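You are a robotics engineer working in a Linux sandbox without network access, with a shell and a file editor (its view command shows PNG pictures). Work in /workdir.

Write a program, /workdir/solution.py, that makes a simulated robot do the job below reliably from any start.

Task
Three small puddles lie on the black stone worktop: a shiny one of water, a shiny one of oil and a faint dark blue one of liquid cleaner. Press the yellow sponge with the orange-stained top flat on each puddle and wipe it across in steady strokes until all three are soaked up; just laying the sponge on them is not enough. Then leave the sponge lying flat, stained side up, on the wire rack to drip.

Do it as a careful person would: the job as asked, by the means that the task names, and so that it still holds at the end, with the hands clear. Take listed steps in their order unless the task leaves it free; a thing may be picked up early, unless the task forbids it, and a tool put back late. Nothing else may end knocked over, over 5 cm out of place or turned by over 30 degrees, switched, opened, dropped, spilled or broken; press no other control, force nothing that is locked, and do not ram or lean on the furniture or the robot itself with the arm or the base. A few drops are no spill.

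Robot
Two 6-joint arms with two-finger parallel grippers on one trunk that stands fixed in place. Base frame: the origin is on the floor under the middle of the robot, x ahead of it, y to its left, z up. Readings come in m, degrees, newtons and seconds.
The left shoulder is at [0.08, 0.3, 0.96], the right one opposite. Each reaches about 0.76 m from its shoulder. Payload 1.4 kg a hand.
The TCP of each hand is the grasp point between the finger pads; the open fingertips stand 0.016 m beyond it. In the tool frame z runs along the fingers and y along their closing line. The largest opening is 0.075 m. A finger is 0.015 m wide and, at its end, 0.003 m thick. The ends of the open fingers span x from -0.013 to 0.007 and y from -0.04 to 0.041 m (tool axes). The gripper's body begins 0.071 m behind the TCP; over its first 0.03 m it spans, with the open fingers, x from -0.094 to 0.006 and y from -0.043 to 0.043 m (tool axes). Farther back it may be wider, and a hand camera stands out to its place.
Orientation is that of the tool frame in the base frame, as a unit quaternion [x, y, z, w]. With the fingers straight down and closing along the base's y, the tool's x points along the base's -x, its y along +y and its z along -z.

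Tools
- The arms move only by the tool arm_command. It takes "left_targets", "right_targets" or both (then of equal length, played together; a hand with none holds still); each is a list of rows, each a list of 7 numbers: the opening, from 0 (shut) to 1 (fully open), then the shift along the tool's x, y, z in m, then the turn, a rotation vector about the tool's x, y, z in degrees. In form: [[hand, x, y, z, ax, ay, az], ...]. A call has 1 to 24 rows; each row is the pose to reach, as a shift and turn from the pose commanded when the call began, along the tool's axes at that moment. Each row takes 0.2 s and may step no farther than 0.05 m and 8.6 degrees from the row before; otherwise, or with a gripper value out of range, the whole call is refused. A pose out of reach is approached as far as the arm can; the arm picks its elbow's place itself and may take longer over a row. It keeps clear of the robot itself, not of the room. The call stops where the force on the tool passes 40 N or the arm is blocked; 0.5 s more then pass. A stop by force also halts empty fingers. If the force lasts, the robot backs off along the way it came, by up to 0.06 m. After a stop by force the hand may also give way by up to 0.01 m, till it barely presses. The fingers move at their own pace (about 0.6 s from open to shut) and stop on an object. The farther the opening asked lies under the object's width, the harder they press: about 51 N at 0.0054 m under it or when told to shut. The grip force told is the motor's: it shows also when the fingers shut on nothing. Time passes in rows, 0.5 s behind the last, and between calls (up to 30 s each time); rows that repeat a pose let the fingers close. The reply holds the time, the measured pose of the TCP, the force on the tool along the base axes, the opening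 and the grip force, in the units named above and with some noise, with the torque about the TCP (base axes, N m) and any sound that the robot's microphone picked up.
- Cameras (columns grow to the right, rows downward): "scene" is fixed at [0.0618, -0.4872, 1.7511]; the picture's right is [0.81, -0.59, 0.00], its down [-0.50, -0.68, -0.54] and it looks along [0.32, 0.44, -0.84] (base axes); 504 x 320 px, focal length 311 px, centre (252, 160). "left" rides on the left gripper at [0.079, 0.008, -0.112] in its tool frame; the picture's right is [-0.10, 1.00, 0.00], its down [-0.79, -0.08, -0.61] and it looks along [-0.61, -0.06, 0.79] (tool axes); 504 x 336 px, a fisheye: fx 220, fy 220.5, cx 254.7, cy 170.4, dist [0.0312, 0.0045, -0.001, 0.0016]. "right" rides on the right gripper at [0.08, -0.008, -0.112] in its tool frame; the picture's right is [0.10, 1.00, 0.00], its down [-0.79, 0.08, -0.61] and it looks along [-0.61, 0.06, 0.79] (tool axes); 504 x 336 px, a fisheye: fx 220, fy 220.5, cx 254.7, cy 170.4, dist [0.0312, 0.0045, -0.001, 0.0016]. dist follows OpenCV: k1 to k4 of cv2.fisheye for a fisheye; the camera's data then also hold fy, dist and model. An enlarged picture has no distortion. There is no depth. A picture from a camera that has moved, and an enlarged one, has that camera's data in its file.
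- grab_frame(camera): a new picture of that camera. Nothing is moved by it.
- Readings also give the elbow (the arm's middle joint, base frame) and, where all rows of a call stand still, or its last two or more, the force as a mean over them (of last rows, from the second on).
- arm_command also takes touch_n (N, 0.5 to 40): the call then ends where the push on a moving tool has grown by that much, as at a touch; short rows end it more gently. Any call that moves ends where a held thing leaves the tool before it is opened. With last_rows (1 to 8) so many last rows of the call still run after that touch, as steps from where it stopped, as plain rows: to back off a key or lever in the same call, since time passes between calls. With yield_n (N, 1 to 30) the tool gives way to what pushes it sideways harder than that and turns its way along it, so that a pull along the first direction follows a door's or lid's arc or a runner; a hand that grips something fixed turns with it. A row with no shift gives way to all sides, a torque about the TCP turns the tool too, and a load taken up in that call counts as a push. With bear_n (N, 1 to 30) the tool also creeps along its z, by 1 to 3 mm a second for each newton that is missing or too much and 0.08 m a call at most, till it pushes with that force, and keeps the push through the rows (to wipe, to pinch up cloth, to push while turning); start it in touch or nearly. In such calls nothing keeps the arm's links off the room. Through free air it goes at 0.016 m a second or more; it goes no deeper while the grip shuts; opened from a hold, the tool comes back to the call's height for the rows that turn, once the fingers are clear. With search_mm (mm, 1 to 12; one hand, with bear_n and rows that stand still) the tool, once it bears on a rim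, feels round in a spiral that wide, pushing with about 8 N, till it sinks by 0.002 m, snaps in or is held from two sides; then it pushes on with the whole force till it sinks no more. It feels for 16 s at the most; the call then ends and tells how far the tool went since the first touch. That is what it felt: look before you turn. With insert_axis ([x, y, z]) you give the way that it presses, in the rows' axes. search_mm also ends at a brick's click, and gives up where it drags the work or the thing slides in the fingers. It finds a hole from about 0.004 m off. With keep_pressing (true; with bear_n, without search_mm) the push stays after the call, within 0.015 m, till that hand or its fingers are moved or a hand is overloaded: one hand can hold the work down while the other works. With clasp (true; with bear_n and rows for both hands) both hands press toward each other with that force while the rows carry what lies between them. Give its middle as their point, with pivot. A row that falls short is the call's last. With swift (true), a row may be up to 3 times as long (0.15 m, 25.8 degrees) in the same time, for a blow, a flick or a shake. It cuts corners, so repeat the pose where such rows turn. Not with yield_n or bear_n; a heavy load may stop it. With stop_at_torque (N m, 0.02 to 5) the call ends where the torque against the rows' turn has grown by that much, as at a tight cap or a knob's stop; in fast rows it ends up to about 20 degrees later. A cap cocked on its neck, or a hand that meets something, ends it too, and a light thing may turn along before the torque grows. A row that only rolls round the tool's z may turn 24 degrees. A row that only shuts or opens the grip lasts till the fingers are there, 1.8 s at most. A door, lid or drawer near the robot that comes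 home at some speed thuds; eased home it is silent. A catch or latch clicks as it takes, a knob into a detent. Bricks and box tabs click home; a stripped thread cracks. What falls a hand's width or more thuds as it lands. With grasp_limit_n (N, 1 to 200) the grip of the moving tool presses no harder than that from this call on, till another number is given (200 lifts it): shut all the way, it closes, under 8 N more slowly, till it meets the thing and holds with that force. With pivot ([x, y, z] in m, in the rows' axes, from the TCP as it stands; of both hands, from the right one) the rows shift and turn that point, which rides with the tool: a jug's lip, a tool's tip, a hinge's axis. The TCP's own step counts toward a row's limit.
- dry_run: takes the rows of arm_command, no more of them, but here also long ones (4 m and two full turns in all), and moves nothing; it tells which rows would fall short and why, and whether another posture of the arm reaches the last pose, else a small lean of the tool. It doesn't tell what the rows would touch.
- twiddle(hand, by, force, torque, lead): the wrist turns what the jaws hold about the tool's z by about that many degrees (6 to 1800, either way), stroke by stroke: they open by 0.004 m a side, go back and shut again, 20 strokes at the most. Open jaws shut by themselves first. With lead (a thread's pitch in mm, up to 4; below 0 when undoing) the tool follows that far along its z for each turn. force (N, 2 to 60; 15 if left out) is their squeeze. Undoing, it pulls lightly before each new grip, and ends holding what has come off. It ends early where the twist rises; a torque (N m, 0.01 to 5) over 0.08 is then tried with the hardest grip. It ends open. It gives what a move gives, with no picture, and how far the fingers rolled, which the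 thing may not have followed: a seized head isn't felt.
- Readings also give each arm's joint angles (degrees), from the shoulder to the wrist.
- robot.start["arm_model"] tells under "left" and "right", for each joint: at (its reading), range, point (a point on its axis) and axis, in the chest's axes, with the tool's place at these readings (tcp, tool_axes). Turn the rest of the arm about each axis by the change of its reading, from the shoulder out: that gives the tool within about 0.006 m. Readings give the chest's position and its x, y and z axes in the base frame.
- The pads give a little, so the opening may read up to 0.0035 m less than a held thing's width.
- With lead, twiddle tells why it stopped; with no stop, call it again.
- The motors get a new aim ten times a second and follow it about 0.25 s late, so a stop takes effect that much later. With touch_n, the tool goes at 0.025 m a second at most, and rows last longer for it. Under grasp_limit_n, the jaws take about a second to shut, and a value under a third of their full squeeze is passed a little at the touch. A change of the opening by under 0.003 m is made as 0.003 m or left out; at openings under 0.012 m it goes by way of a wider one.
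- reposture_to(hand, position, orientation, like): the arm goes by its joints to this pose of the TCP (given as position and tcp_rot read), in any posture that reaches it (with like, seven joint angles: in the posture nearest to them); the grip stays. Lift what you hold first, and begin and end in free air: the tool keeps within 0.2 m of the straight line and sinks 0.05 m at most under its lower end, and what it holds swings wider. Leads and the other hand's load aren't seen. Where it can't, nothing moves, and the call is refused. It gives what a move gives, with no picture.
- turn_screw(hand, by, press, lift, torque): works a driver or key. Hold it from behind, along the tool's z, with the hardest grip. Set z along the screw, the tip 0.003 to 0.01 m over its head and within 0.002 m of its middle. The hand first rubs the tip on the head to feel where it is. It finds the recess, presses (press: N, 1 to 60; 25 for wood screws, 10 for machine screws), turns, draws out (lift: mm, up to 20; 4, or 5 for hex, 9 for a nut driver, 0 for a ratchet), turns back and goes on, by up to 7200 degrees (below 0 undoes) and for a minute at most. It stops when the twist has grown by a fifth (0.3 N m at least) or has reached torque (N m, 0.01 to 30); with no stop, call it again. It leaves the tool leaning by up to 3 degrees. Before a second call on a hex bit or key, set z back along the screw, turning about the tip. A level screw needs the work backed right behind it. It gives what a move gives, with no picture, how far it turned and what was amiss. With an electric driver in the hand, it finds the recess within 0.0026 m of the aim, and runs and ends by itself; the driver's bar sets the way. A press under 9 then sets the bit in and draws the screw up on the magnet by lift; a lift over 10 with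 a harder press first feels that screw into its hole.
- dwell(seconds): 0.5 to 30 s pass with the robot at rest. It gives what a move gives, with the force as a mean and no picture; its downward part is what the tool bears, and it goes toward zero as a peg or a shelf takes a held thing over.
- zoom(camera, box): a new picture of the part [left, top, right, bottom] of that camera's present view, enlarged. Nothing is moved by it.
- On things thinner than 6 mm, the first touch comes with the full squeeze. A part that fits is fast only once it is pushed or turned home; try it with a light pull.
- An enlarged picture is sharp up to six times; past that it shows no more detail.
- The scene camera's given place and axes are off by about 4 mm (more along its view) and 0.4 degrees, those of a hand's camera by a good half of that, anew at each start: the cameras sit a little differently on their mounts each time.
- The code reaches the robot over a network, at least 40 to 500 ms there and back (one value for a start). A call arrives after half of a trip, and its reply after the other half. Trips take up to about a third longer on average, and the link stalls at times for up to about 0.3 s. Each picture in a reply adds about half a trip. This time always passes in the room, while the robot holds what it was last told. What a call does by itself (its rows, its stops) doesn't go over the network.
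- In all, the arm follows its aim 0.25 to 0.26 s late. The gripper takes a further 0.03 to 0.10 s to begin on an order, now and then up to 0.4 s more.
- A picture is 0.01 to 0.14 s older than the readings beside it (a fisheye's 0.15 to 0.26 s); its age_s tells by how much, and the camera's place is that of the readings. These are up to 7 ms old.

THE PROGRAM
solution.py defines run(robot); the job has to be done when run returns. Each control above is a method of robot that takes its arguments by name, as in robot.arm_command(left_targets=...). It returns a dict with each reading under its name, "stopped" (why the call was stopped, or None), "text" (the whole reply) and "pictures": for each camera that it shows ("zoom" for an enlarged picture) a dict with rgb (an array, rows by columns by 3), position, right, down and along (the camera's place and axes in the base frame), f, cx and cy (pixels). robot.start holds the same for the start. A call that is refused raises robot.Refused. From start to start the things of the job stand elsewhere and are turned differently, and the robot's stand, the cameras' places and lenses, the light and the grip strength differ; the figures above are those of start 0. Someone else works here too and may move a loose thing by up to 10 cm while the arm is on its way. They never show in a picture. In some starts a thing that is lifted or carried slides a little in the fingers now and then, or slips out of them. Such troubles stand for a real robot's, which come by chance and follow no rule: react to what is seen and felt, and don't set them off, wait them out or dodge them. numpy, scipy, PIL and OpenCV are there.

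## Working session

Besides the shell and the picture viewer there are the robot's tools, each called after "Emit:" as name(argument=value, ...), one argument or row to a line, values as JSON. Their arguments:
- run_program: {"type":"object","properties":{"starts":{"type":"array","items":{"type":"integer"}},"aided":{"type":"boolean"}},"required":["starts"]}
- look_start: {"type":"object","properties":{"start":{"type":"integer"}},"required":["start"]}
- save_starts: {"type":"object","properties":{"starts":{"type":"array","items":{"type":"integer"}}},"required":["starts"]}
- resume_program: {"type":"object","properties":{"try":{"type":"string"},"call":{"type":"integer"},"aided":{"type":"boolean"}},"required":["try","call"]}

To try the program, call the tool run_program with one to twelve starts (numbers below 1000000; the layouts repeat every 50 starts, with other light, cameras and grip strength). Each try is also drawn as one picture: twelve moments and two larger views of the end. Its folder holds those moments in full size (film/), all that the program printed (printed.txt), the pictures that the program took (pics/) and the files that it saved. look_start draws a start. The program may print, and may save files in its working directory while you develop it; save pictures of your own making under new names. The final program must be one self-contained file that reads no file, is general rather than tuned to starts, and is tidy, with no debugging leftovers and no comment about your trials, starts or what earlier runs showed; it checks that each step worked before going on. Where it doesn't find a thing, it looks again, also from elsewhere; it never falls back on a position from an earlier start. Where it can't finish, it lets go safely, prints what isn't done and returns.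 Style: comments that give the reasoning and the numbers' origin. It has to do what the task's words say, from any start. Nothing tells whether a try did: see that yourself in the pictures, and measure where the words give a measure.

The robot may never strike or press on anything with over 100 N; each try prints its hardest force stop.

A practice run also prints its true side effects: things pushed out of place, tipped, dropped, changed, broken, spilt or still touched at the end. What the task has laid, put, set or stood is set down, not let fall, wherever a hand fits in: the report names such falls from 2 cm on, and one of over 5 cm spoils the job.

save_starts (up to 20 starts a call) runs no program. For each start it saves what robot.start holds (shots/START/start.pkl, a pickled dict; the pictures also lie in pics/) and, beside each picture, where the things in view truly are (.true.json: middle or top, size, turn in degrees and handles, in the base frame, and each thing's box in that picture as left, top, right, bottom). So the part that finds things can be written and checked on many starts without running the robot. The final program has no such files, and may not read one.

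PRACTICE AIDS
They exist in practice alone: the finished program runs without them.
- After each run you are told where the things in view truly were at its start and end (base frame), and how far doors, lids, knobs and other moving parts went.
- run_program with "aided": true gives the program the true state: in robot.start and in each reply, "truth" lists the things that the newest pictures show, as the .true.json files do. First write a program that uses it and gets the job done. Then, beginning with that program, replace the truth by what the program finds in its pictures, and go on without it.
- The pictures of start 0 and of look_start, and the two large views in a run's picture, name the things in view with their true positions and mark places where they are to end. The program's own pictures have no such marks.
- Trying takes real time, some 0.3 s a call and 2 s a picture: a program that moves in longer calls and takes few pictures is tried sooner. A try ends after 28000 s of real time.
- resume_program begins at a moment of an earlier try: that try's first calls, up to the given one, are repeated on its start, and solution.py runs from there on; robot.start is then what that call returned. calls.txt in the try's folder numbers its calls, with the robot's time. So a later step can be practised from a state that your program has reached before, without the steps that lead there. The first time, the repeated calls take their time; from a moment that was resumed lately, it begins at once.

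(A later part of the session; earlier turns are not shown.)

View /workdir/view/e.png

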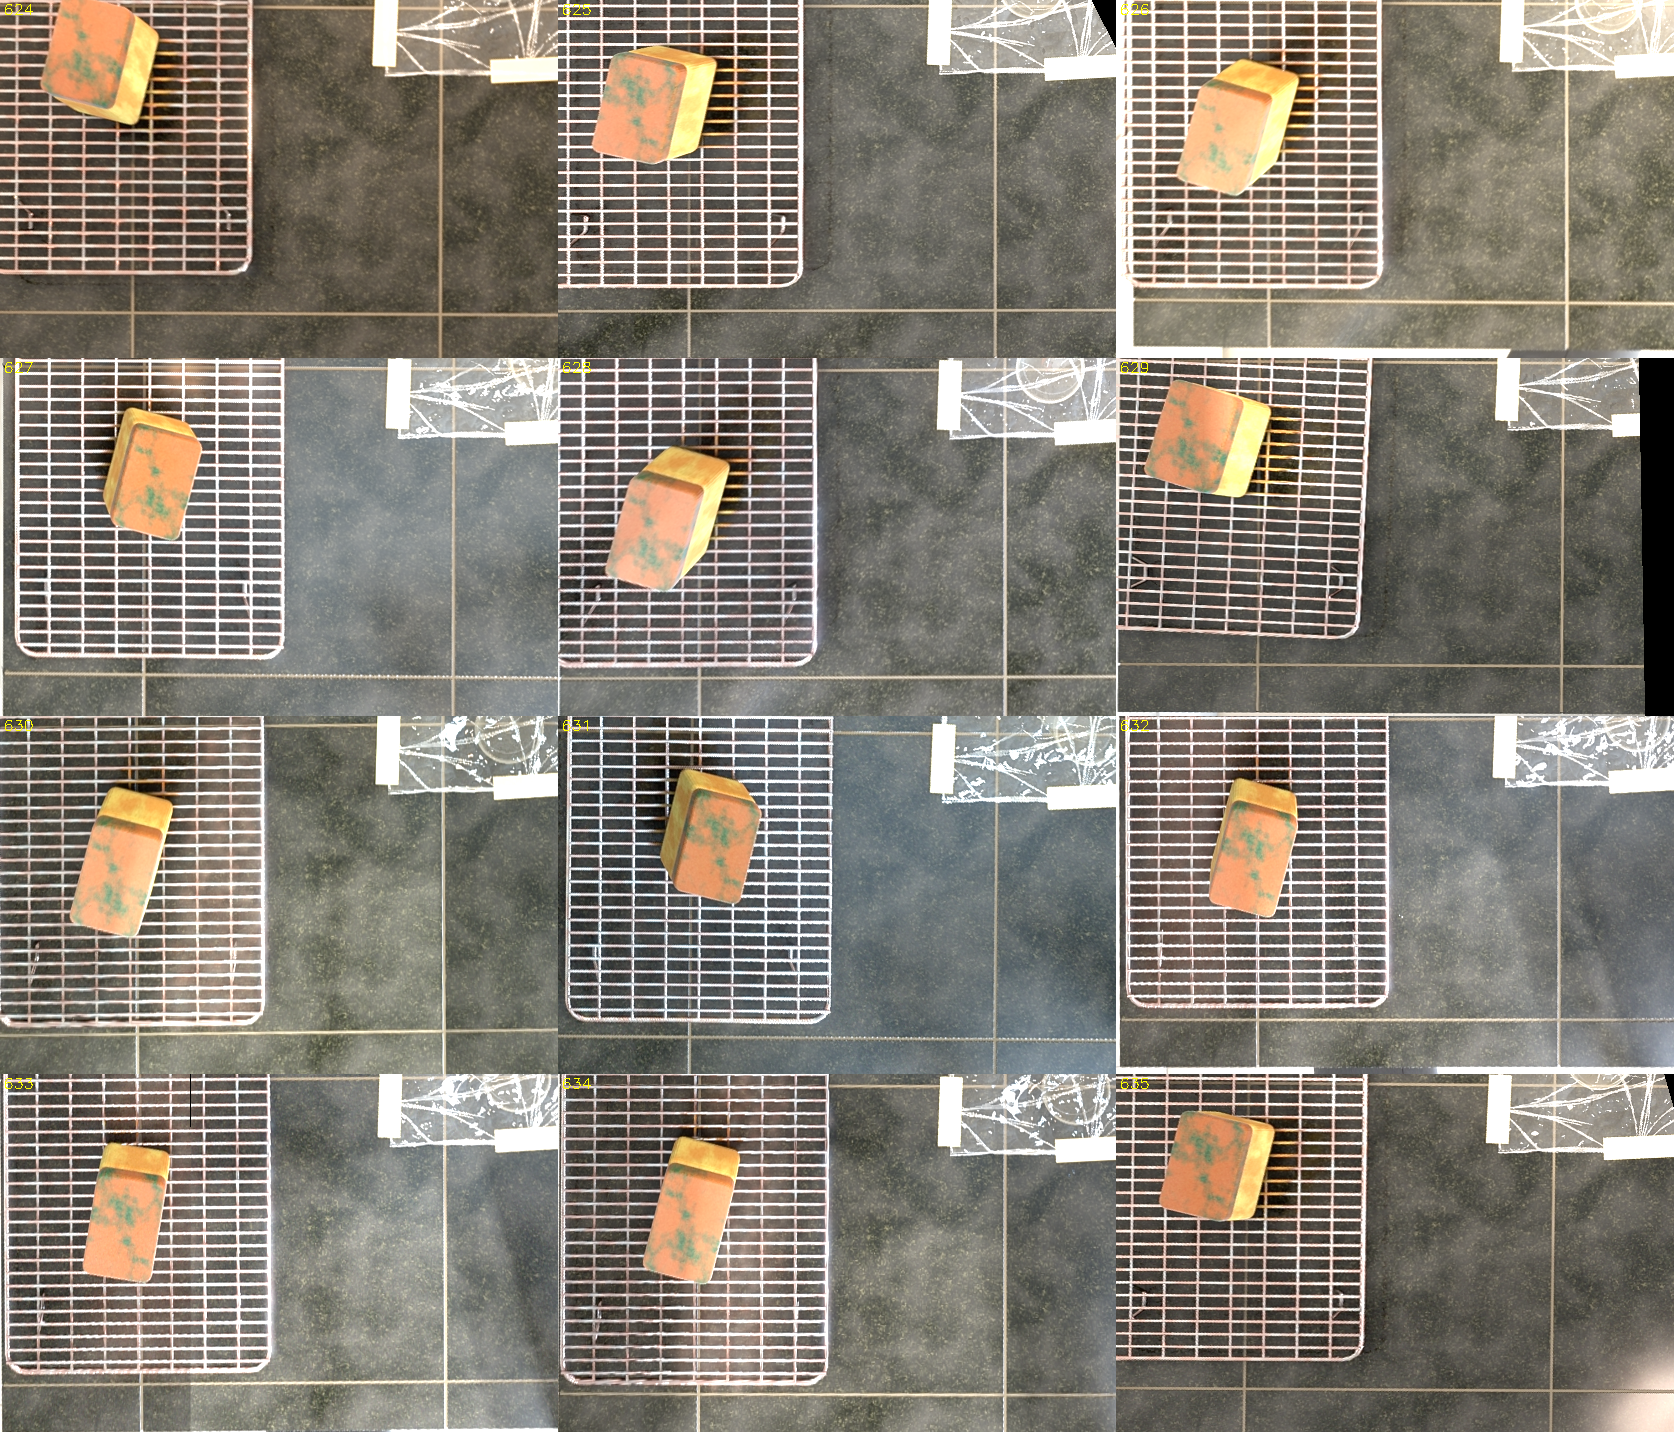

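View /workdir/view/a.png

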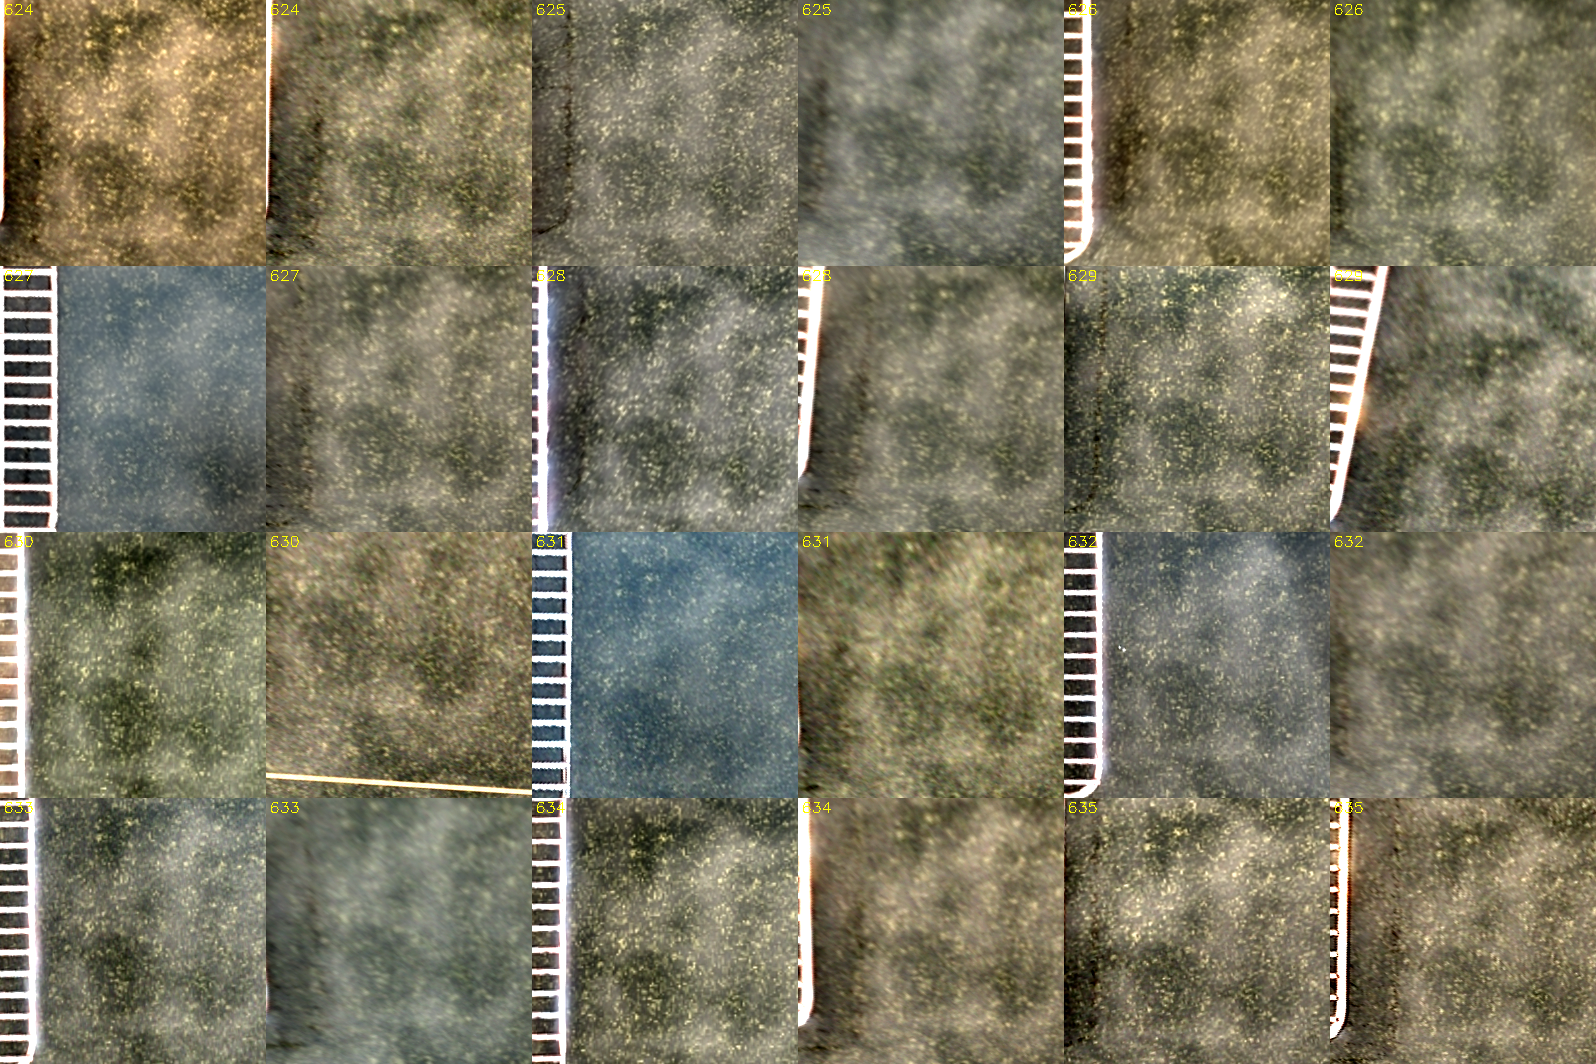

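View /workdir/runs/063_start629/film.png

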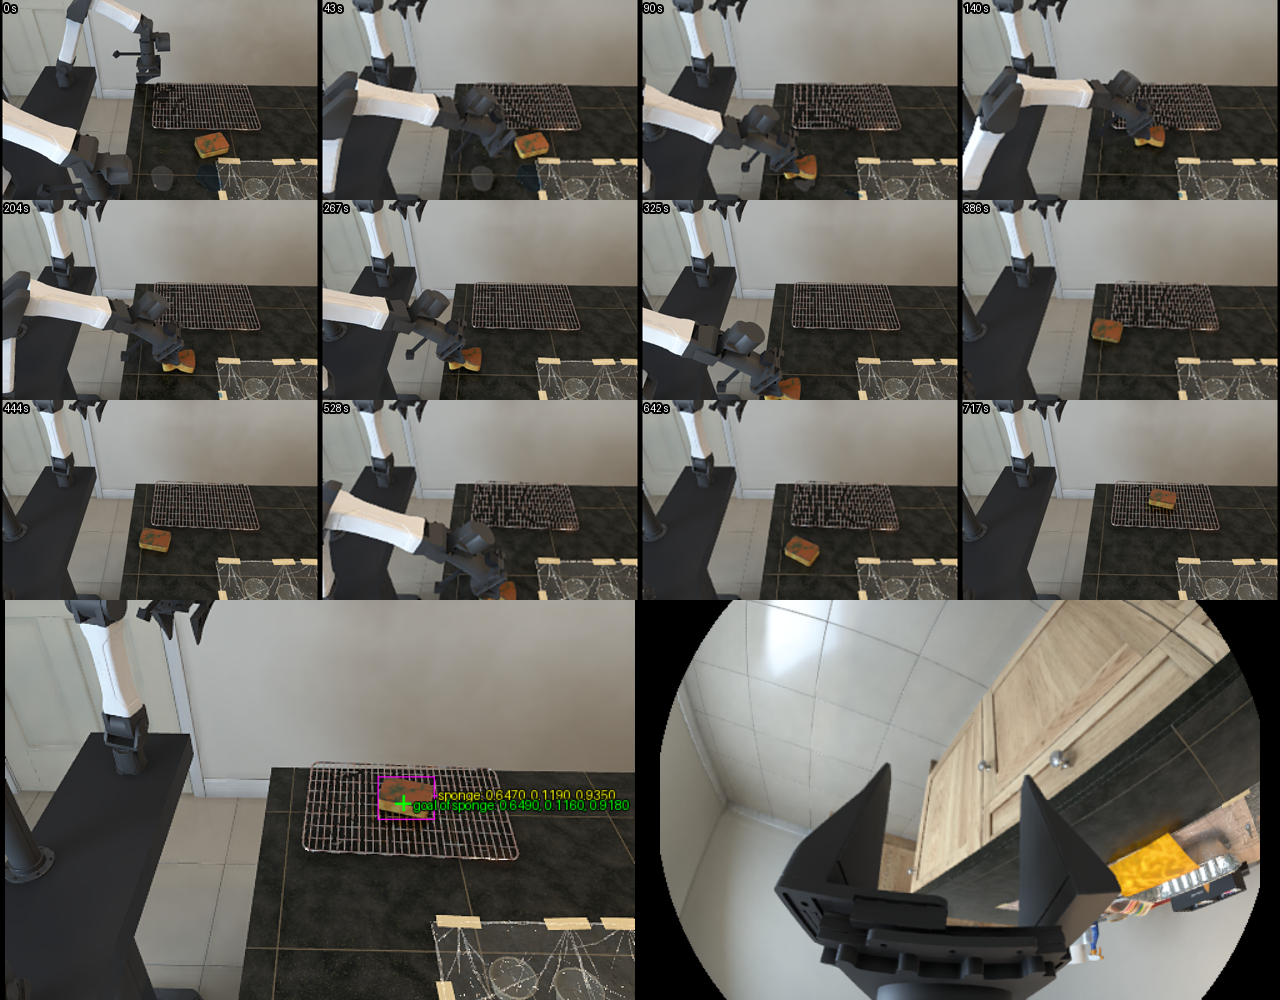

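```bash
cd /workdir/dev; cat t_seq.py; cat t_chk.py; cat t_show.py; ls ../runs/063_start629/pics | grep png | tr '\n' ' '; sed -n 1,400p parts/g_job.py
```

```text
# t_seq.py RUNS : the order of surveys (S), rack checks (c), hand looks (V), hover looks (o), end looks (.) from the pictures
from replay import *
for d in runs(sys.argv[1]):
    P=[p for p in pics(d) if p[0]>0]; code=''.join({'zoom':'z','scene':'s','left':'l','right':'r'}[p[1]] for p in P)
    code=re.sub(r'sz{5,9}',' S',code); code=re.sub(r'([lr])zz+',lambda m:'V',code); code=re.sub(r'([lr])z',lambda m:m[1].upper(),code)
    code=code.replace('s','c'); code=re.sub(r'([lr])\1*',lambda m:str(len(m[0])),code)
    print(d[-3:],code)
from replay import *
d=runs(sys.argv[1])[0]; lo,hi=int(sys.argv[2]),int(sys.argv[3])
P=[(n,k,LP(f)) for n,k,f in pics(d) if lo<=n<=hi]
hand=P[0][1]; s=1 if hand=='left' else -1
def tool(p):
    # tool pose from the camera's pose and its nominal mount
    M=np.array([[-0.10*s,1.0,0.0],[-0.79,-0.08*s,-0.61],[-0.61,-0.06*s,0.79]]).T
    u,_,vt=np.linalg.svd(np.c_[p['right'],p['down'],p['along']]@M.T); R=u@vt
    return p['position']-R@[0.079,0.008*s,-0.112],R
whole,zoom=P[0][2],P[1][2]
pos,rot=tool(whole); hd=heading_of(rot); axes=turn('z',hd)
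centre=pos+HOVER*unit(hd)-0.06*UP-axes@GRIP
fits=[fit_sponge(p,m,centre,axes,[0.02,0.02,0.015,4,4,8]) for p in (whole,zoom) if (m:=sponge_mask(p,centre)) is not None]
seen,axes,share=max(fits,key=lambda f:f[2]); print('hover',seen.round(4),share)
last=None
for n,k,p in P[2:]:
    if k!=hand: continue
    pos,rot=tool(p)
    if n>int(sys.argv[4]):
        c,a=pos+rot@last,rot@ax
    else: c,a=seen,axes
    try: now=fit_end(p,c,a)
    except Setback as e: print(n,'SETBACK',e,STRENGTH[-3:]); continue
    rel=rot.T@(now-pos)
    if n==int(sys.argv[4]): first=rel; ax=rot.T@axes
    print(n,now.round(4),(a.T@(pos-now)-GRIP).round(4),STRENGTH[-3:], (ax.T@(rel-first)).round(4) if n>int(sys.argv[4]) else '')
    seen=now; last=rel
from replay import *
d=runs(sys.argv[1])[0]; want=[int(x) for x in sys.argv[2].split(',')]; ims=[]
for n,k,f in pics(d):
    if n in want:
        p=LP(f); v=np.ascontiguousarray(p['rgb'][:336,:504]); v=cv2.resize(v,(420,280)); cv2.putText(v,f"{n} {np.round(p['position'],3)}",(3,14),0,0.45,(255,255,0),1); ims.append(v)
save('../view/a.png',tile(ims,int(sys.argv[3]) if len(sys.argv)>3 else 4))
000_left.png 000_right.png 000_scene.png 007_scene.png 008_zoom.png 009_zoom.png 010_zoom.png 011_zoom.png 012_zoom.png 013_zoom.png 014_zoom.png 018_right.png 019_zoom.png 020_zoom.png 023_scene.png 024_zoom.png 025_zoom.png 026_zoom.png 027_zoom.png 028_zoom.png 029_zoom.png 030_zoom.png 034_right.png 035_zoom.png 038_right.png 040_right.png 042_right.png 045_right.png 047_right.png 050_right.png 052_right.png 054_right.png 057_right.png 060_right.png 071_scene.png 072_right.png 083_scene.png 084_right.png 086_right.png 098_scene.png 099_right.png 101_right.png 114_scene.png 115_right.png 117_right.png 130_scene.png 131_right.png 141_scene.png 142_right.png 152_scene.png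 153_right.png 155_right.png 166_scene.png 167_right.png 177_scene.png 178_right.png 188_scene.png 189_right.png 199_scene.png 200_right.png 210_scene.png 211_right.png 213_right.png 225_scene.png 226_right.png 228_right.png 240_scene.png 241_right.png 243_right.png 254_scene.png 255_right.png 257_right.png 260_right.png 270_scene.png 276_right.png 277_zoom.png 283_scene.png 284_zoom.png 285_zoom.png 286_zoom.png 287_zoom.png 288_zoom.png 289_zoom.png 290_zoom.png 293_right.png 294_zoom.png 299_scene.png 300_zoom.png 301_zoom.png 302_zoom.png 303_zoom.png 304_zoom.png 305_zoom.png 306_zoom.png 309_right.png 310_zoom.png 312_right.png 314_right.png 316_right.png 319_right.png 321_right.png 323_right.png 325_right.png 327_right.png 329_right.png 339_right.png 340_zoom.png 343_scene.png 344_zoom.png 345_zoom.png 346_zoom.png 347_zoom.png 348_zoom.png 349_zoom.png 350_zoom.png 353_right.png 354_zoom.png 356_right.png 358_right.png 360_right.png 362_right.png 365_right.png 367_right.png 369_right.png 371_right.png 373_right.png 375_right.png 379_right.png 390_scene.png 391_right.png 393_right.png 405_right.png 407_right.png 412_right.png 420_right.png 421_zoom.png 424_scene.png 425_zoom.png 426_zoom.png 427_zoom.png 428_zoom.png 429_zoom.png 430_zoom.png 433_right.png 434_zoom.png 435_zoom.png 436_zoom.png 437_zoom.png 441_right.png 442_zoom.png 443_zoom.png 445_scene.png 446_zoom.png 447_zoom.png 448_zoom.png 449_zoom.png 450_zoom.png 451_zoom.png 454_right.png 455_zoom.png 456_zoom.png 457_zoom.png 458_zoom.png 462_right.png 463_zoom.png 465_right.png 467_right.png 469_right.png 472_right.png 474_right.png 476_right.png 478_right.png 480_right.png 491_right.png 492_zoom.png 497_scene.png 498_zoom.png 499_zoom.png 500_zoom.png 501_zoom.png 502_zoom.png 503_zoom.png 504_zoom.png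 507_left.png 508_zoom.png 510_left.png 512_left.png 514_left.png 516_left.png 518_left.png 520_left.png 522_left.png 524_left.png 526_left.png 531_left.png 533_left.png 536_left.png 538_left.png 540_left.png 543_left.png 552_left.png 553_zoom.png 555_scene.png 556_zoom.png 557_zoom.png 558_zoom.png 559_zoom.png 560_zoom.png 561_zoom.png 562_zoom.png 

# ---------------------------------------------------------------- taking the sponge

ENTRY = 0.015  # the fingers go round the sponge this much too high, as the arm's height jumps when it stretches
ON_RACK = 0.012  # the sponge is on the rack if all of it lies this far inside; the cameras judge that to 1 cm


def reaches(arm, rack, centre, heading, tilt, short=0):
    """Whether the arm can hold the sponge over this place with 10 mm to spare for corrections."""
    pos, rot = grip_pose(centre, rack.resting(centre, heading)[1], tilt, short)
    return arm.linkage.spare(pos + arm.drift + OVER_TABLE * UP, rot) > 0.01


def camera_clears(rack, point, heading, tilt):
    """The hand's camera hangs 15 cm behind the fingertips, and past a tilt of 42 too low to pass over the rack."""
    return tilt <= 42 or rack.inset(point - 0.15 * unit(heading)) < -0.02


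def can_grasp(arm, rack, centre, heading, tilt, short=0):
    """Whether the arm reaches the sponge, coming from behind it, with fingers and camera clear of the rack."""
    fingers = box_corners(centre - short * unit(heading), [0.015, 0.042, 0], heading)
    # A finger that comes down on the rim leaves the grip too high, which does for towing but not for wiping.
    free = rack.inset(fingers).max() < (0 if short else -0.008) and all(
        camera_clears(rack, centre - back * unit(heading), heading, tilt) for back in (0, HOVER))
    raised = rack.inset(centre) > 0 or rack.props(centre, heading)
    return (free or raised) and reaches(arm, rack, centre, heading, tilt, short)


def grasp_tilt(arm, rack, centre, heading, tilts, short=0):
    """The first of the tilts at which the arm can take the sponge, or None."""
    heading = folded(heading, arm.bearing(centre))
    return next((tilt for tilt in tilts if can_grasp(arm, rack, centre, heading, tilt, short)), None)


def handy_places(arm, scene, centre, heading, tilt):
    """Places on the worktop, and turns of the sponge, at which the arm can take it; the least change first.

    They lie beyond the worktop's known front but, as other things stand farther out, no farther than the
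    sponge or its length. They still do if it ends up 15 mm too far out, 5 mm aside or turned by 6 degrees.
    """
    xs = np.arange(max(centre[0], scene.front + SPONGE[0]), scene.front, -0.02)
    changes = itertools.product(xs - centre[0], np.arange(-0.3, 0.31, 0.02), range(-60, 61, 15))
    for dx, dy, twist in sorted(changes, key=lambda change: np.hypot(*change[:2]) + 0.0007 * abs(change[2])):
        place = np.array([centre[0] + dx, centre[1] + dy, TABLE + SPONGE[2] / 2])
        if scene.rack.overlap(place, heading + twist) < -0.015 and all(
                grasp_tilt(arm, scene.rack, place + [0.015, aside, 0], heading + twist + turned, [tilt])
                for aside in (-0.005, 0.005) for turned in (-6, 6)):
            yield place, twist


def sight(arm, rack, centre, heading):
    """The sponge's centre and axes as a hand hovering behind it sees them, if it is still at this place."""
    _, expected = rack.resting(centre, heading)
    seen, axes, share = see_sponge(arm, centre, expected)
    drift = expected @ axes.T @ (seen - arm.pos) - (centre - arm.pos)  # with the tool's misread turn taken out
    log("hand fit", seen - centre, spin_of(expected.T @ axes), share, arm.camera_offset, drift)  # DEV
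    if share < GOOD_FIT or drift[2] < -0.015:  # going by such a fit could run the hand into the worktop
        raise Setback("the hand's camera doesn't make out the sponge")
    # The two cameras mostly agree within 15 mm. If they don't, the sponge may have been moved;
    # it hasn't if a new look with both gives the same difference.
    known, arm.last_drift = (arm.drift, arm.last_drift), drift
    if np.hypot(*drift[:2]) > 0.015 and np.linalg.norm(drift - known, axis=1).min() > 0.008:
        raise Setback("the sponge isn't where it was seen")
    arm.drift = drift
    return seen, axes


def go_round(arm, rack, centre, heading, tilt, short=0):
    """Brings the open fingers round the sponge; returns its centre and axes as the hand sees them.

    They have 5 mm to spare on each side, less than the arm's error, and a finger that lands on an edge
    would tip the sponge. So they come in from its end, with a look and a correction at every step.
    """
    pos, rot = grip_pose(centre, rack.resting(centre, heading)[1], tilt)
    above = pos - HOVER * unit(heading) + 0.06 * UP
    arm.opening = 1.0
    arm.swing_to(arm.bearing(above))
    arm.move(above, rot, settle=2)
    first, axes = sight(arm, rack, centre, heading)
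    _, rot = grip_pose(first, axes, tilt)

    def miss(back=0, high=0):
        """The way, in the sponge's axes, to a place so far behind and above the grip."""
        return GRIP + [-back, 0, high] - axes.T @ (arm.pos - seen)

    def step(shift):
        arm.move(arm.aim_pos + axes @ shift, rot, speed=0.05, settle=3)  # the picture is older than its pose
        now = see_end(arm, seen, axes)
        log("  end", axes.T @ (now - first), axes.T @ (arm.pos - now) - GRIP, STRENGTH[-3:])  # DEV
        if np.linalg.norm(now - first) > 0.022:  # a misread turn of 6 degrees makes 12 mm over the way in
            raise Setback("the sponge moved as the fingers went round it")
        return now

    seen = first
    for back in 0.092, 0.079, 0.066:  # at the last, the fingertips are 10 mm short of its end
        seen = step(miss(back, ENTRY))
    for _ in range(3):
        if abs(miss()[1]) > 0.003:
            seen = step(miss() * [0, 1, 0])
    for back in np.linspace(0.066, short, 4)[1:]:
        seen = step(miss(back, ENTRY))
        if miss(back)[0] > 0.012:  # friction holds the arm back by a third of that
            raise Setback("the fingers don't get round the sponge")
    # Near full stretch the hand sinks or rises up to three times as far as told, so an overshoot halves the steps.
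    gain = 1
    for _ in range(6):
        before = miss()
        if not -0.002 < before[2] < 0.004:
            seen = step(np.clip(before, -0.009, 0.009) * [0, 1, gain])
            if miss()[2] * before[2] < 0:
                gain /= 2
    log("entered")  # DEV
    return seen, axes


def tow(arm, rack, centre, heading, tilt, short, goal, twist):
    """Holds the sponge lightly, so far short of its middle, and draws it to the goal while turning it."""
    log("tow", arm.hand, centre, heading, tilt, short, goal - centre, twist)  # DEV
    go_round(arm, rack, centre, heading, tilt, short)
    arm.set_opening(0.046)  # a harder squeeze on its end would push it out of the fingers
    log("towing", arm.width, arm.grip_force)  # DEV
    start, start_rot = grip_pose(centre, rack.resting(centre, heading)[1], tilt, short)
    end, end_rot = grip_pose(goal, turn("z", heading + twist), tilt, short)
    end = end + arm.pos - start
    arm.hold_height(arm.pos[2] + 0.012)  # so that the fingertips don't rub
    arm.move(np.r_[end[:2], arm.aim_pos[2]], end_rot @ start_rot.T @ arm.aim_rot, speed=0.06)
    arm.hold_height(end[2], tries=2)
    release(arm)


def nudge_path(arm, rack, centre, goal, twist):
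    """Poses that turn the sponge and slide it a little towards the goal with the fingertips on its top, or None.

    Pulled at its top, the sponge may tip instead of sliding, the more easily the nearer the tips are
    to its edge. So they go 2 cm at most, too little to topple it, and less if they fall short of its middle.
    """
    bearing = arm.bearing(centre)
    shares = np.linspace(0, 1, 7)
    headings = bearing + twist * (shares - 0.5)
    for short, tilt in itertools.product((0, 0.01, 0.02), range(24, 55, 2)):
        pull = (goal - centre) * (0.02 - short) / max(0.02, np.linalg.norm(goal - centre))
        tips = centre + SPONGE[2] / 2 * UP - short * unit(bearing) + np.outer(shares, pull * [1, 1, 0])
        rots = [tool_rotation(heading, tilt) for heading in headings]
        poses = [(tip - rot @ FINGERTIP, rot) for tip, rot in zip(tips, rots)]
        if (all(arm.linkage.spare(pos + arm.drift, rot) > 0.008 for pos, rot in poses)
                and all(camera_clears(rack, tip, heading, tilt) for tip, heading in zip(tips, headings))):
            log("nudge", arm.hand, centre, twist, short, tilt, pull)  # DEV
            return poses
    return None


def nudge(arm, rack, centre, heading, poses):
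    """Moves the sponge along a nudge_path, with the fingertips 3 cm apart so that they can turn it."""
    pos, rot = poses[0]
    arm.opening = 0.03 / OPENING
    arm.swing_to(arm.bearing(centre))
    arm.move(pos + 0.06 * UP - 0.07 * unit(heading_of(rot)), rot, settle=2)
    sight(arm, rack, centre, heading)
    arm.move(pos + arm.drift + 0.025 * UP)
    arm.hold_height(pos[2] + arm.drift[2] - 0.01)  # a dent of 1 cm gives the tips their hold
    log("pressed", arm.pos - pos - arm.drift, truth_now(arm.robot))  # DEV
    offset = arm.aim_pos - pos
    arm.follow([(pos + offset, rot) for pos, rot in poses], speed=0.04, settle=1)
    log("nudged", arm.pos - poses[-1][0] - arm.drift, truth_now(arm.robot))  # DEV
    withdraw(arm)


def parking_place(arm, scene, wet):
    """A place for the sponge near the wet points but 10 cm from them, where it neither hides nor tints any."""
    stone = np.any([view.stone for view in scene.first_views], axis=0)
    roomy = ndimage.distance_transform_edt(stone) * PITCH > 0.07  # half the sponge's diagonal and an error
    places = map_points(TABLE + SPONGE[2] / 2)[::10, ::10][roomy[::10, ::10]]
    for place in sorted(places, key=lambda place: np.linalg.norm(place - wet.mean(0))):
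        if (place[0] > scene.front and np.linalg.norm(wet - place, axis=1).min() > 0.1
                and all(can_grasp(arm, scene.rack, place, 0, tilt) for tilt in TILTS)):
            return place, 0
    return None


def rack_place(arm, rack, tilts):
    """The place nearest to the rack's middle that the arm reaches, in line with it, and the tilts that will do."""
    heading = arm.bearing(rack.centre)
    for back in np.arange(0, RACK[0] / 2, 0.01):
        centre = rack.centre - back * unit(heading) + SPONGE[2] / 2 * UP
        # Raising the fingers off the sponge takes as much reach as 2 degrees of tilt give.
        fitting = [tilt for tilt in tilts if reaches(arm, rack, centre, heading, tilt - 2)]
        if fitting and rack.inset(sponge_corners(centre, heading)).min() > ON_RACK:
            return (centre, heading), fitting
    raise GiveUp("the rack is out of reach")


# ---------------------------------------------------------------- the job


class Job:
    def __init__(self, robot):
        self.left, self.right = Arm(robot, "left"), Arm(robot, "right")
        self.scene = Scene(robot, {"left": self.left, "right": self.right})
        self.grip = None

    def arms_by_distance(self, point):
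        return sorted((self.left, self.right), key=lambda arm: np.linalg.norm(point - arm.linkage.base))

    def persist(self, step, *arguments):
        """Does a step; after a setback it lets go and begins that step again."""
        for _ in range(8):
            try:
                return step(*arguments)
            except Setback as setback:
                reason = str(setback)
                log("SETBACK", reason, truth_now(self.scene.robot))  # DEV
                self.let_go()
        raise GiveUp(reason)

    def let_go(self):
        """Sets the sponge down where it is, if it is still held, and opens the hand."""
        grip, self.grip = self.grip, None
        if grip:
            with contextlib.suppress(Setback):
                if grip.arm.holds():
                    grip.lower()
            with contextlib.suppress(Setback):
                release(grip.arm)

    def set_down(self, centre, heading):
        self.grip.carry_to(centre, heading)
        log("set down", centre, heading)  # DEV
        self.let_go()

    def bring_near(self, arm, tilt):
        """Tows the sponge to where the arm can take it; if no hand gets round it, nudges it till one does."""
        rack, (centre, heading) = self.scene.rack, self.scene.sponge
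        helpers = self.arms_by_distance(centre)
        # At 28 mm short of the middle the fingers still hold 25 mm of the sponge. With no drag on the
        # soft wrist, the tool may tilt 4 degrees more than in wiping.
        for short, helper in itertools.product((0, 0.014, 0.028), helpers):
            helper_tilt = grasp_tilt(helper, rack, centre, heading, range(40, 51, 2), short)
            heading = folded(heading, helper.bearing(centre))
            for place, twist in handy_places(arm, self.scene, centre, heading, tilt) if helper_tilt else ():
                if can_grasp(helper, rack, place, heading + twist, helper_tilt, short):
                    return tow(helper, rack, centre, heading, helper_tilt, short, place, twist)
        for helper in helpers:
            for place, twist in itertools.islice(handy_places(helper, self.scene, centre, heading, tilt), 3):
                poses = nudge_path(helper, rack, centre, place, twist)
                if poses:
                    return nudge(helper, rack, centre, heading, poses)
        raise GiveUp("the sponge lies out of reach")

    def take(self, arm, tilts):
        """Takes the sponge, as last surveyed, at the first of the tilts that will do, and returns that tilt."""
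        for _ in range(8):
            rack, (centre, heading) = self.scene.rack, self.scene.sponge
            heading = folded(heading, arm.bearing(centre))
            tilt = grasp_tilt(arm, rack, centre, heading, tilts)
            log("take", arm.hand, tilts, tilt)  # DEV
            if tilt and not rack.props(centre, heading):  # a leaning sponge would sit askew, so it is laid flat first
                seen, axes = go_round(arm, rack, centre, heading, tilt)
                self.grip = Grip(arm, self.scene, centre, heading)
                self.grip.close(seen, axes)
                return tilt
            self.bring_near(arm, tilts[-1])
            self.scene.survey()
        raise GiveUp("the sponge can't be brought within reach")

    def wipe_lane(self, stroke, tilts):
        if self.grip:
            self.scene.check_rack()
        else:
            self.scene.survey()
            self.take(self.right, tilts)
        if clears(self.scene.rack, stroke, 0):
            self.grip.stroke(*stroke)

    def move_sponge(self, centre, heading):
        if not self.grip:
            self.scene.survey()
            self.take(self.right, TILTS)
        self.set_down(centre, heading)

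    def wipe_dry(self, puddles):
        """Wipes with the right hand, on whose side the puddles lie, till none of them shows any more."""
        wet = {liquid: np.vstack([spot.points for spot in pair]) for liquid, pair in puddles.items()}
        bare = np.vstack(list(wet.values()))  # nothing stands where a puddle shows
        for _ in range(3):
            rack = self.scene.rack
            strokes = plan_strokes(wet.values(), bare, rack, self.scene.front)
            tilts = [tilt for tilt in TILTS
                     if all(reaches(self.right, rack, start, heading, tilt) for start, _, heading in strokes)]
            for stroke in strokes:
                self.persist(self.wipe_lane, stroke, tilts or TILTS[-1:])
            # A hand that holds the sponge would hide the worktop. With no room aside, it goes back where it lay.
            self.persist(self.move_sponge, *(parking_place(self.right, self.scene, bare) or self.scene.sponge))
            wet = self.persist(self.scene.still_wet, puddles)
            if not wet:
                return
        raise GiveUp(f"some {' and '.join(wet)} is left")

    def wipe_puddles(self):
        missing = list(LIQUIDS)
        while missing:
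            puddles = self.persist(self.scene.find_puddles, missing)
            if not puddles:
                raise GiveUp(f"no {' or '.join(missing)} is to be seen")
            self.wipe_dry(puddles)
            missing = [liquid for liquid in missing if liquid not in puddles]
            if missing:  # the sponge itself may hide a puddle, so it is moved to where another one was
                spot, _ = next(iter(puddles.values()))
                self.persist(self.move_sponge, spot.points.mean(0) + SPONGE[2] / 2 * UP, 0)

    def lies_on_rack(self):
        """Stands back and looks; the survey finds only a sponge that lies stained side up."""
        self.scene.survey()
        log("inset", self.scene.rack.inset(sponge_corners(*self.scene.sponge)).min())  # DEV
        return self.scene.rack.inset(sponge_corners(*self.scene.sponge)).min() > ON_RACK

    def lay_on_rack(self):
        if self.lies_on_rack():
            return
        arm = self.arms_by_distance(self.scene.rack.centre)[0]
        _, tilts = rack_place(arm, self.scene.rack, TILTS)
        tilt = self.take(arm, tilts)
        place, _ = rack_place(arm, self.scene.rack, [tilt])  # taking it may have brought a new look at the rack
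        self.set_down(*place)
        if not self.lies_on_rack():
            raise Setback("the sponge doesn't lie well on the rack")

    def leave_on_rack(self):
        self.persist(self.lay_on_rack)


def run(robot):
    job = Job(robot)
    for step, name in (job.wipe_puddles, "wiping up the puddles"), (job.leave_on_rack, "laying the sponge on the rack"):
        try:
            step()
        except (GiveUp, robot.Refused) as reason:
            print(f"Not done: {name} ({reason}).")
            with contextlib.suppress(Setback, robot.Refused):
                job.let_go()
                job.scene.stand_back()
```

```bash
cd /workdir/dev; python t_show.py 063_start629 225,240,254,255,257,260,270,276,283,293,299,343 4; grep -nE "^ *(22[0-9]|2[3-5][0-9])\b" ../runs/063_start629/calls.txt | cut -c1-170 | head -50; sed -n 130,260p parts/f_grip.py; grep -n "def check_rack" -A28 parts/e_scene.py
```

```text
220:220 315.1 s arm_command
221:221 320.6 s arm_command
222:222 322.2 s arm_command
223:223 323.2 s arm_command
224:224 324.2 s arm_command
225:225 324.5 s grab_frame
226:226 325.0 s grab_frame
227:227 326.9 s arm_command
228:228 327.2 s grab_frame
229:229 328.4 s arm_command
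230:230 330.2 s arm_command
231:231 330.5 s grab_frame
232:232 332.7 s arm_command
233:233 333.9 s arm_command
234:234 334.9 s arm_command
235:235 336.5 s arm_command
236:236 341.9 s arm_command
237:237 343.5 s arm_command
238:238 344.5 s arm_command
239:239 345.5 s arm_command
240:240 345.8 s grab_frame
241:241 347.2 s arm_command
242:242 348.2 s arm_command
243:243 349.8 s arm_command
244:244 352.9 s arm_command
245:245 355.4 s arm_command
246:246 355.7 s grab_frame
247:247 356.1 s zoom
248:248 357.6 s arm_command
249:249 358.6 s arm_command
250:250 364.2 s arm_command
251:251 365.9 s arm_command
252:252 366.2 s grab_frame
253:253 366.6 s zoom
254:254 367.1 s zoom
255:255 367.6 s zoom
256:256 368.1 s zoom
257:257 368.5 s zoom
258:258 369.0 s zoom
259:259 369.8 s zoom
            return [(origin + (centre - origin) * k, old_heading + (heading - old_heading) * k) for k in shares]

        rack, arm = self.scene.rack, self.arm
        crosses = any(rack.overlap(*place) > -0.003 for place in stages(0.02))
        for place in stages(0.05 if crosses else 0.12)[1:]:
            high = crosses and max(rack.overlap(*self.place), rack.overlap(*place)) > -0.03
            height = TABLE + (RACK[2] + OVER_RACK if high else OVER_TABLE) + SPONGE[2] / 2 + GRIP[2] + self.shift[2]
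            if arm.pos[2] < height - 0.01:  # the camera tells how far the sponge hangs only once it is lifted
                arm.hold_height(height)
            arm.hold_height(height + self.check())
            pos, rot = self.pose(*place)
            self.carry([(np.r_[pos[:2], arm.aim_pos[2]], rot)], speed=0.1)
            self.place = place

    def lower(self):
        """Brings the sponge down where it is, till it rests on what lies under it."""
        height, _ = self.scene.rack.resting(*self.place)
        # It may touch down 1 cm early; further tries would only press the fingertips on what is under it.
        self.arm.hold_height(height + GRIP[2] + self.shift[2] - 0.002, tries=2)

    def stroke(self, start, end, heading):
        """Presses the sponge down at `start`, draws it to `end` at a steady pace and lifts it."""
        arm = self.arm
        self.carry_to(start, heading)
        self.lower()
        pos, rot = self.pose(start, heading)
        press = {"bear_n": PRESS, "insert_axis": (rot.T @ -UP).tolist()}
        self.carry([], settle=4, **press)
        # The aim leads by what the joints give, so that the sponge stays flat and keeps to its lane.
        way = np.argmax(np.abs(end - start))
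        lag, twist = self.give[way]
        lead, eased = np.r_[pos[:2], arm.aim_pos[2]] - lag, spin(-twist) @ rot
        # Drawn towards the robot, it slews at least 4 mm farther to the right than the readings show.
        draw = end - start + [0, 0.004 * (way == 0), 0]
        speed = (np.linalg.norm(lag) + np.linalg.norm(draw)) / 4.4  # 22 rows: one call, with no halt
        self.carry([(lead, eased), (lead + draw, eased)], speed=speed, **press)
        self.place = end, heading
        self.give[way] = (np.clip(arm.pos - arm.aim_pos, -0.04, 0.04) * [1, 1, 0],
                          np.clip(spin_of(arm.rot @ arm.aim_rot.T), -9, 9))
        pos, rot = self.pose(end, heading)
        log("stroked", start, end, arm.pos - pos)  # DEV
        if np.linalg.norm(arm.pos - pos) > 0.03:  # half the sponge's width
            raise Setback("the sponge didn't get across")
        # Pressing has lowered the robot's own aim by some 25 mm, which the lift has to make up for.
        self.carry([(np.r_[pos[:2], arm.aim_pos[2] + 0.025 + OVER_TABLE], rot)], speed=0.08)
        arm.hold_height(pos[2] + OVER_TABLE)
        # So take the aim from the reading again: after a rise, friction holds the tool about 8 mm under it.
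        arm.aim_pos = arm.pos + 0.008 * UP


def plan_strokes(wet, bare, rack, front):
    """Strokes (start, end, heading) of the sponge's middle that cover each set of wet points twice.

    They begin on dry stone beyond a puddle and are drawn towards the robot, because the soft arm pulls
    more steadily than it pushes. The second pass reaches wider and takes up what the first pushed aside.
    """
    heading = np.clip(folded(rack.heading, 0, 90), -10, 10)  # along the rack, to get close to it
    axes = turn("z", heading)
    half_length, half_width, half_height = SPONGE / 2
    boxes = sorted((((points @ axes).min(0), (points @ axes).max(0)) for points in wet), key=lambda box: -box[1][0])
    # Other things may stand beyond the points known to be `bare`, so the sponge's far end stays within
    # 2 cm of those. Its middle stays within 2 cm of the `front`, up to which the worktop is known to reach.
    farthest, nearest = (bare @ axes)[:, 0].max() + 0.02 - half_length, front - 0.02

    def stroke(start, end):
        return axes @ [*start, TABLE + half_height], axes @ [*end, TABLE + half_height], heading

    def lanes(start, end, right, left):
        span = sorted((right + half_width, left - half_width))
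        # A puddle may come within 15 mm of the rack, so the lanes may come within 3, about their own error.
        free = [y for y in np.arange(span[0], span[1] + 0.001, 0.001)
                if clears(rack, stroke((start, y), (end, y)), 0.003)]
        # At 4 cm apart the lanes overlap by a third. They go from left to right, away from the
        # rack, so that they squeeze no liquid under its rim, where the sponge can't follow.
        spaced = np.linspace(free[-1], free[0], 1 + int(np.ceil((free[-1] - free[0]) / 0.04))) if free else []
        return [stroke((start, y), (end, y)) for y in spaced]

    first_pass, second_pass = [], []
    for (near, right, _), (far, left, _) in boxes:
        start = far + half_length + 0.003
        if start <= farthest:
            first_pass += lanes(start, max(nearest, near + 0.015), right - 0.015, left + 0.015)
        else:
            # With no room beyond it, sweep the puddle from its left; that pushes some liquid 2 cm on.
            middle = (near + far) / 2
            first_pass.append(stroke((middle, left + half_width + 0.004), (middle, right + half_width - 0.005)))
            start, right = farthest, right - 0.02
        end = min(start - 0.04, max(nearest, min(near - 0.01, start - 0.1)))  # 10 cm or more, where there is room
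        second_pass += lanes(start, end, right - 0.028, left + 0.028)
    return first_pass + second_pass


def clears(rack, stroke, gap):
    start, end, heading = stroke
    return max(rack.overlap(start, heading), rack.overlap(end, heading)) < -gap
127:    def check_rack(self):
128-        """As long as the rack stays put, the scene camera shows its wires in the very same pixels."""
129-        x, y = np.meshgrid(np.linspace(-0.5, 0.5, 120), np.linspace(-0.5, 0.5, 80), indexing="ij")
130-        points = self.rack.centre + (np.stack([x, y, 0 * x], -1) * RACK) @ self.rack.axes.T
131-        wires = []
132-        for picture in self.overview.whole, Look(self.robot, "scene").whole:
133-            grey = brightness(picture["rgb"])
134-            wires.append(sampled(picture, grey - blurred(grey, 2), points).reshape(3, -1))
135-        # The arm may hide some of the rack, so one unchanged third of it is enough.
136-        log("rack same", np.array([np.corrcoef(*third)[0, 1] for third in zip(*wires)]))  # DEV
137-        if max(np.corrcoef(*third)[0, 1] for third in zip(*wires)) < 0.5:
138-            raise Setback("the rack has been moved")
139-
140-    def views(self):
141-        self.survey()
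142-        return (View(look.tiles, self.things()) for look in self.looks())
143-
144-    def find_puddles(self, liquids):
145-        """For each of the liquids that is found, the two spots that agree on it."""
146-        self.first_views, puddles = [], {}
147-        spots = {liquid: [] for liquid in liquids}
148-        for view in self.views():
149-            self.first_views.append(view)
150-            for liquid in liquids:
151-                spots[liquid] += view.spots(liquid)
152-                puddles[liquid] = agreed(spots[liquid])
153-            if all(puddles.values()):
154-                break
155-        for liquid, pair in puddles.items():  # DEV
```

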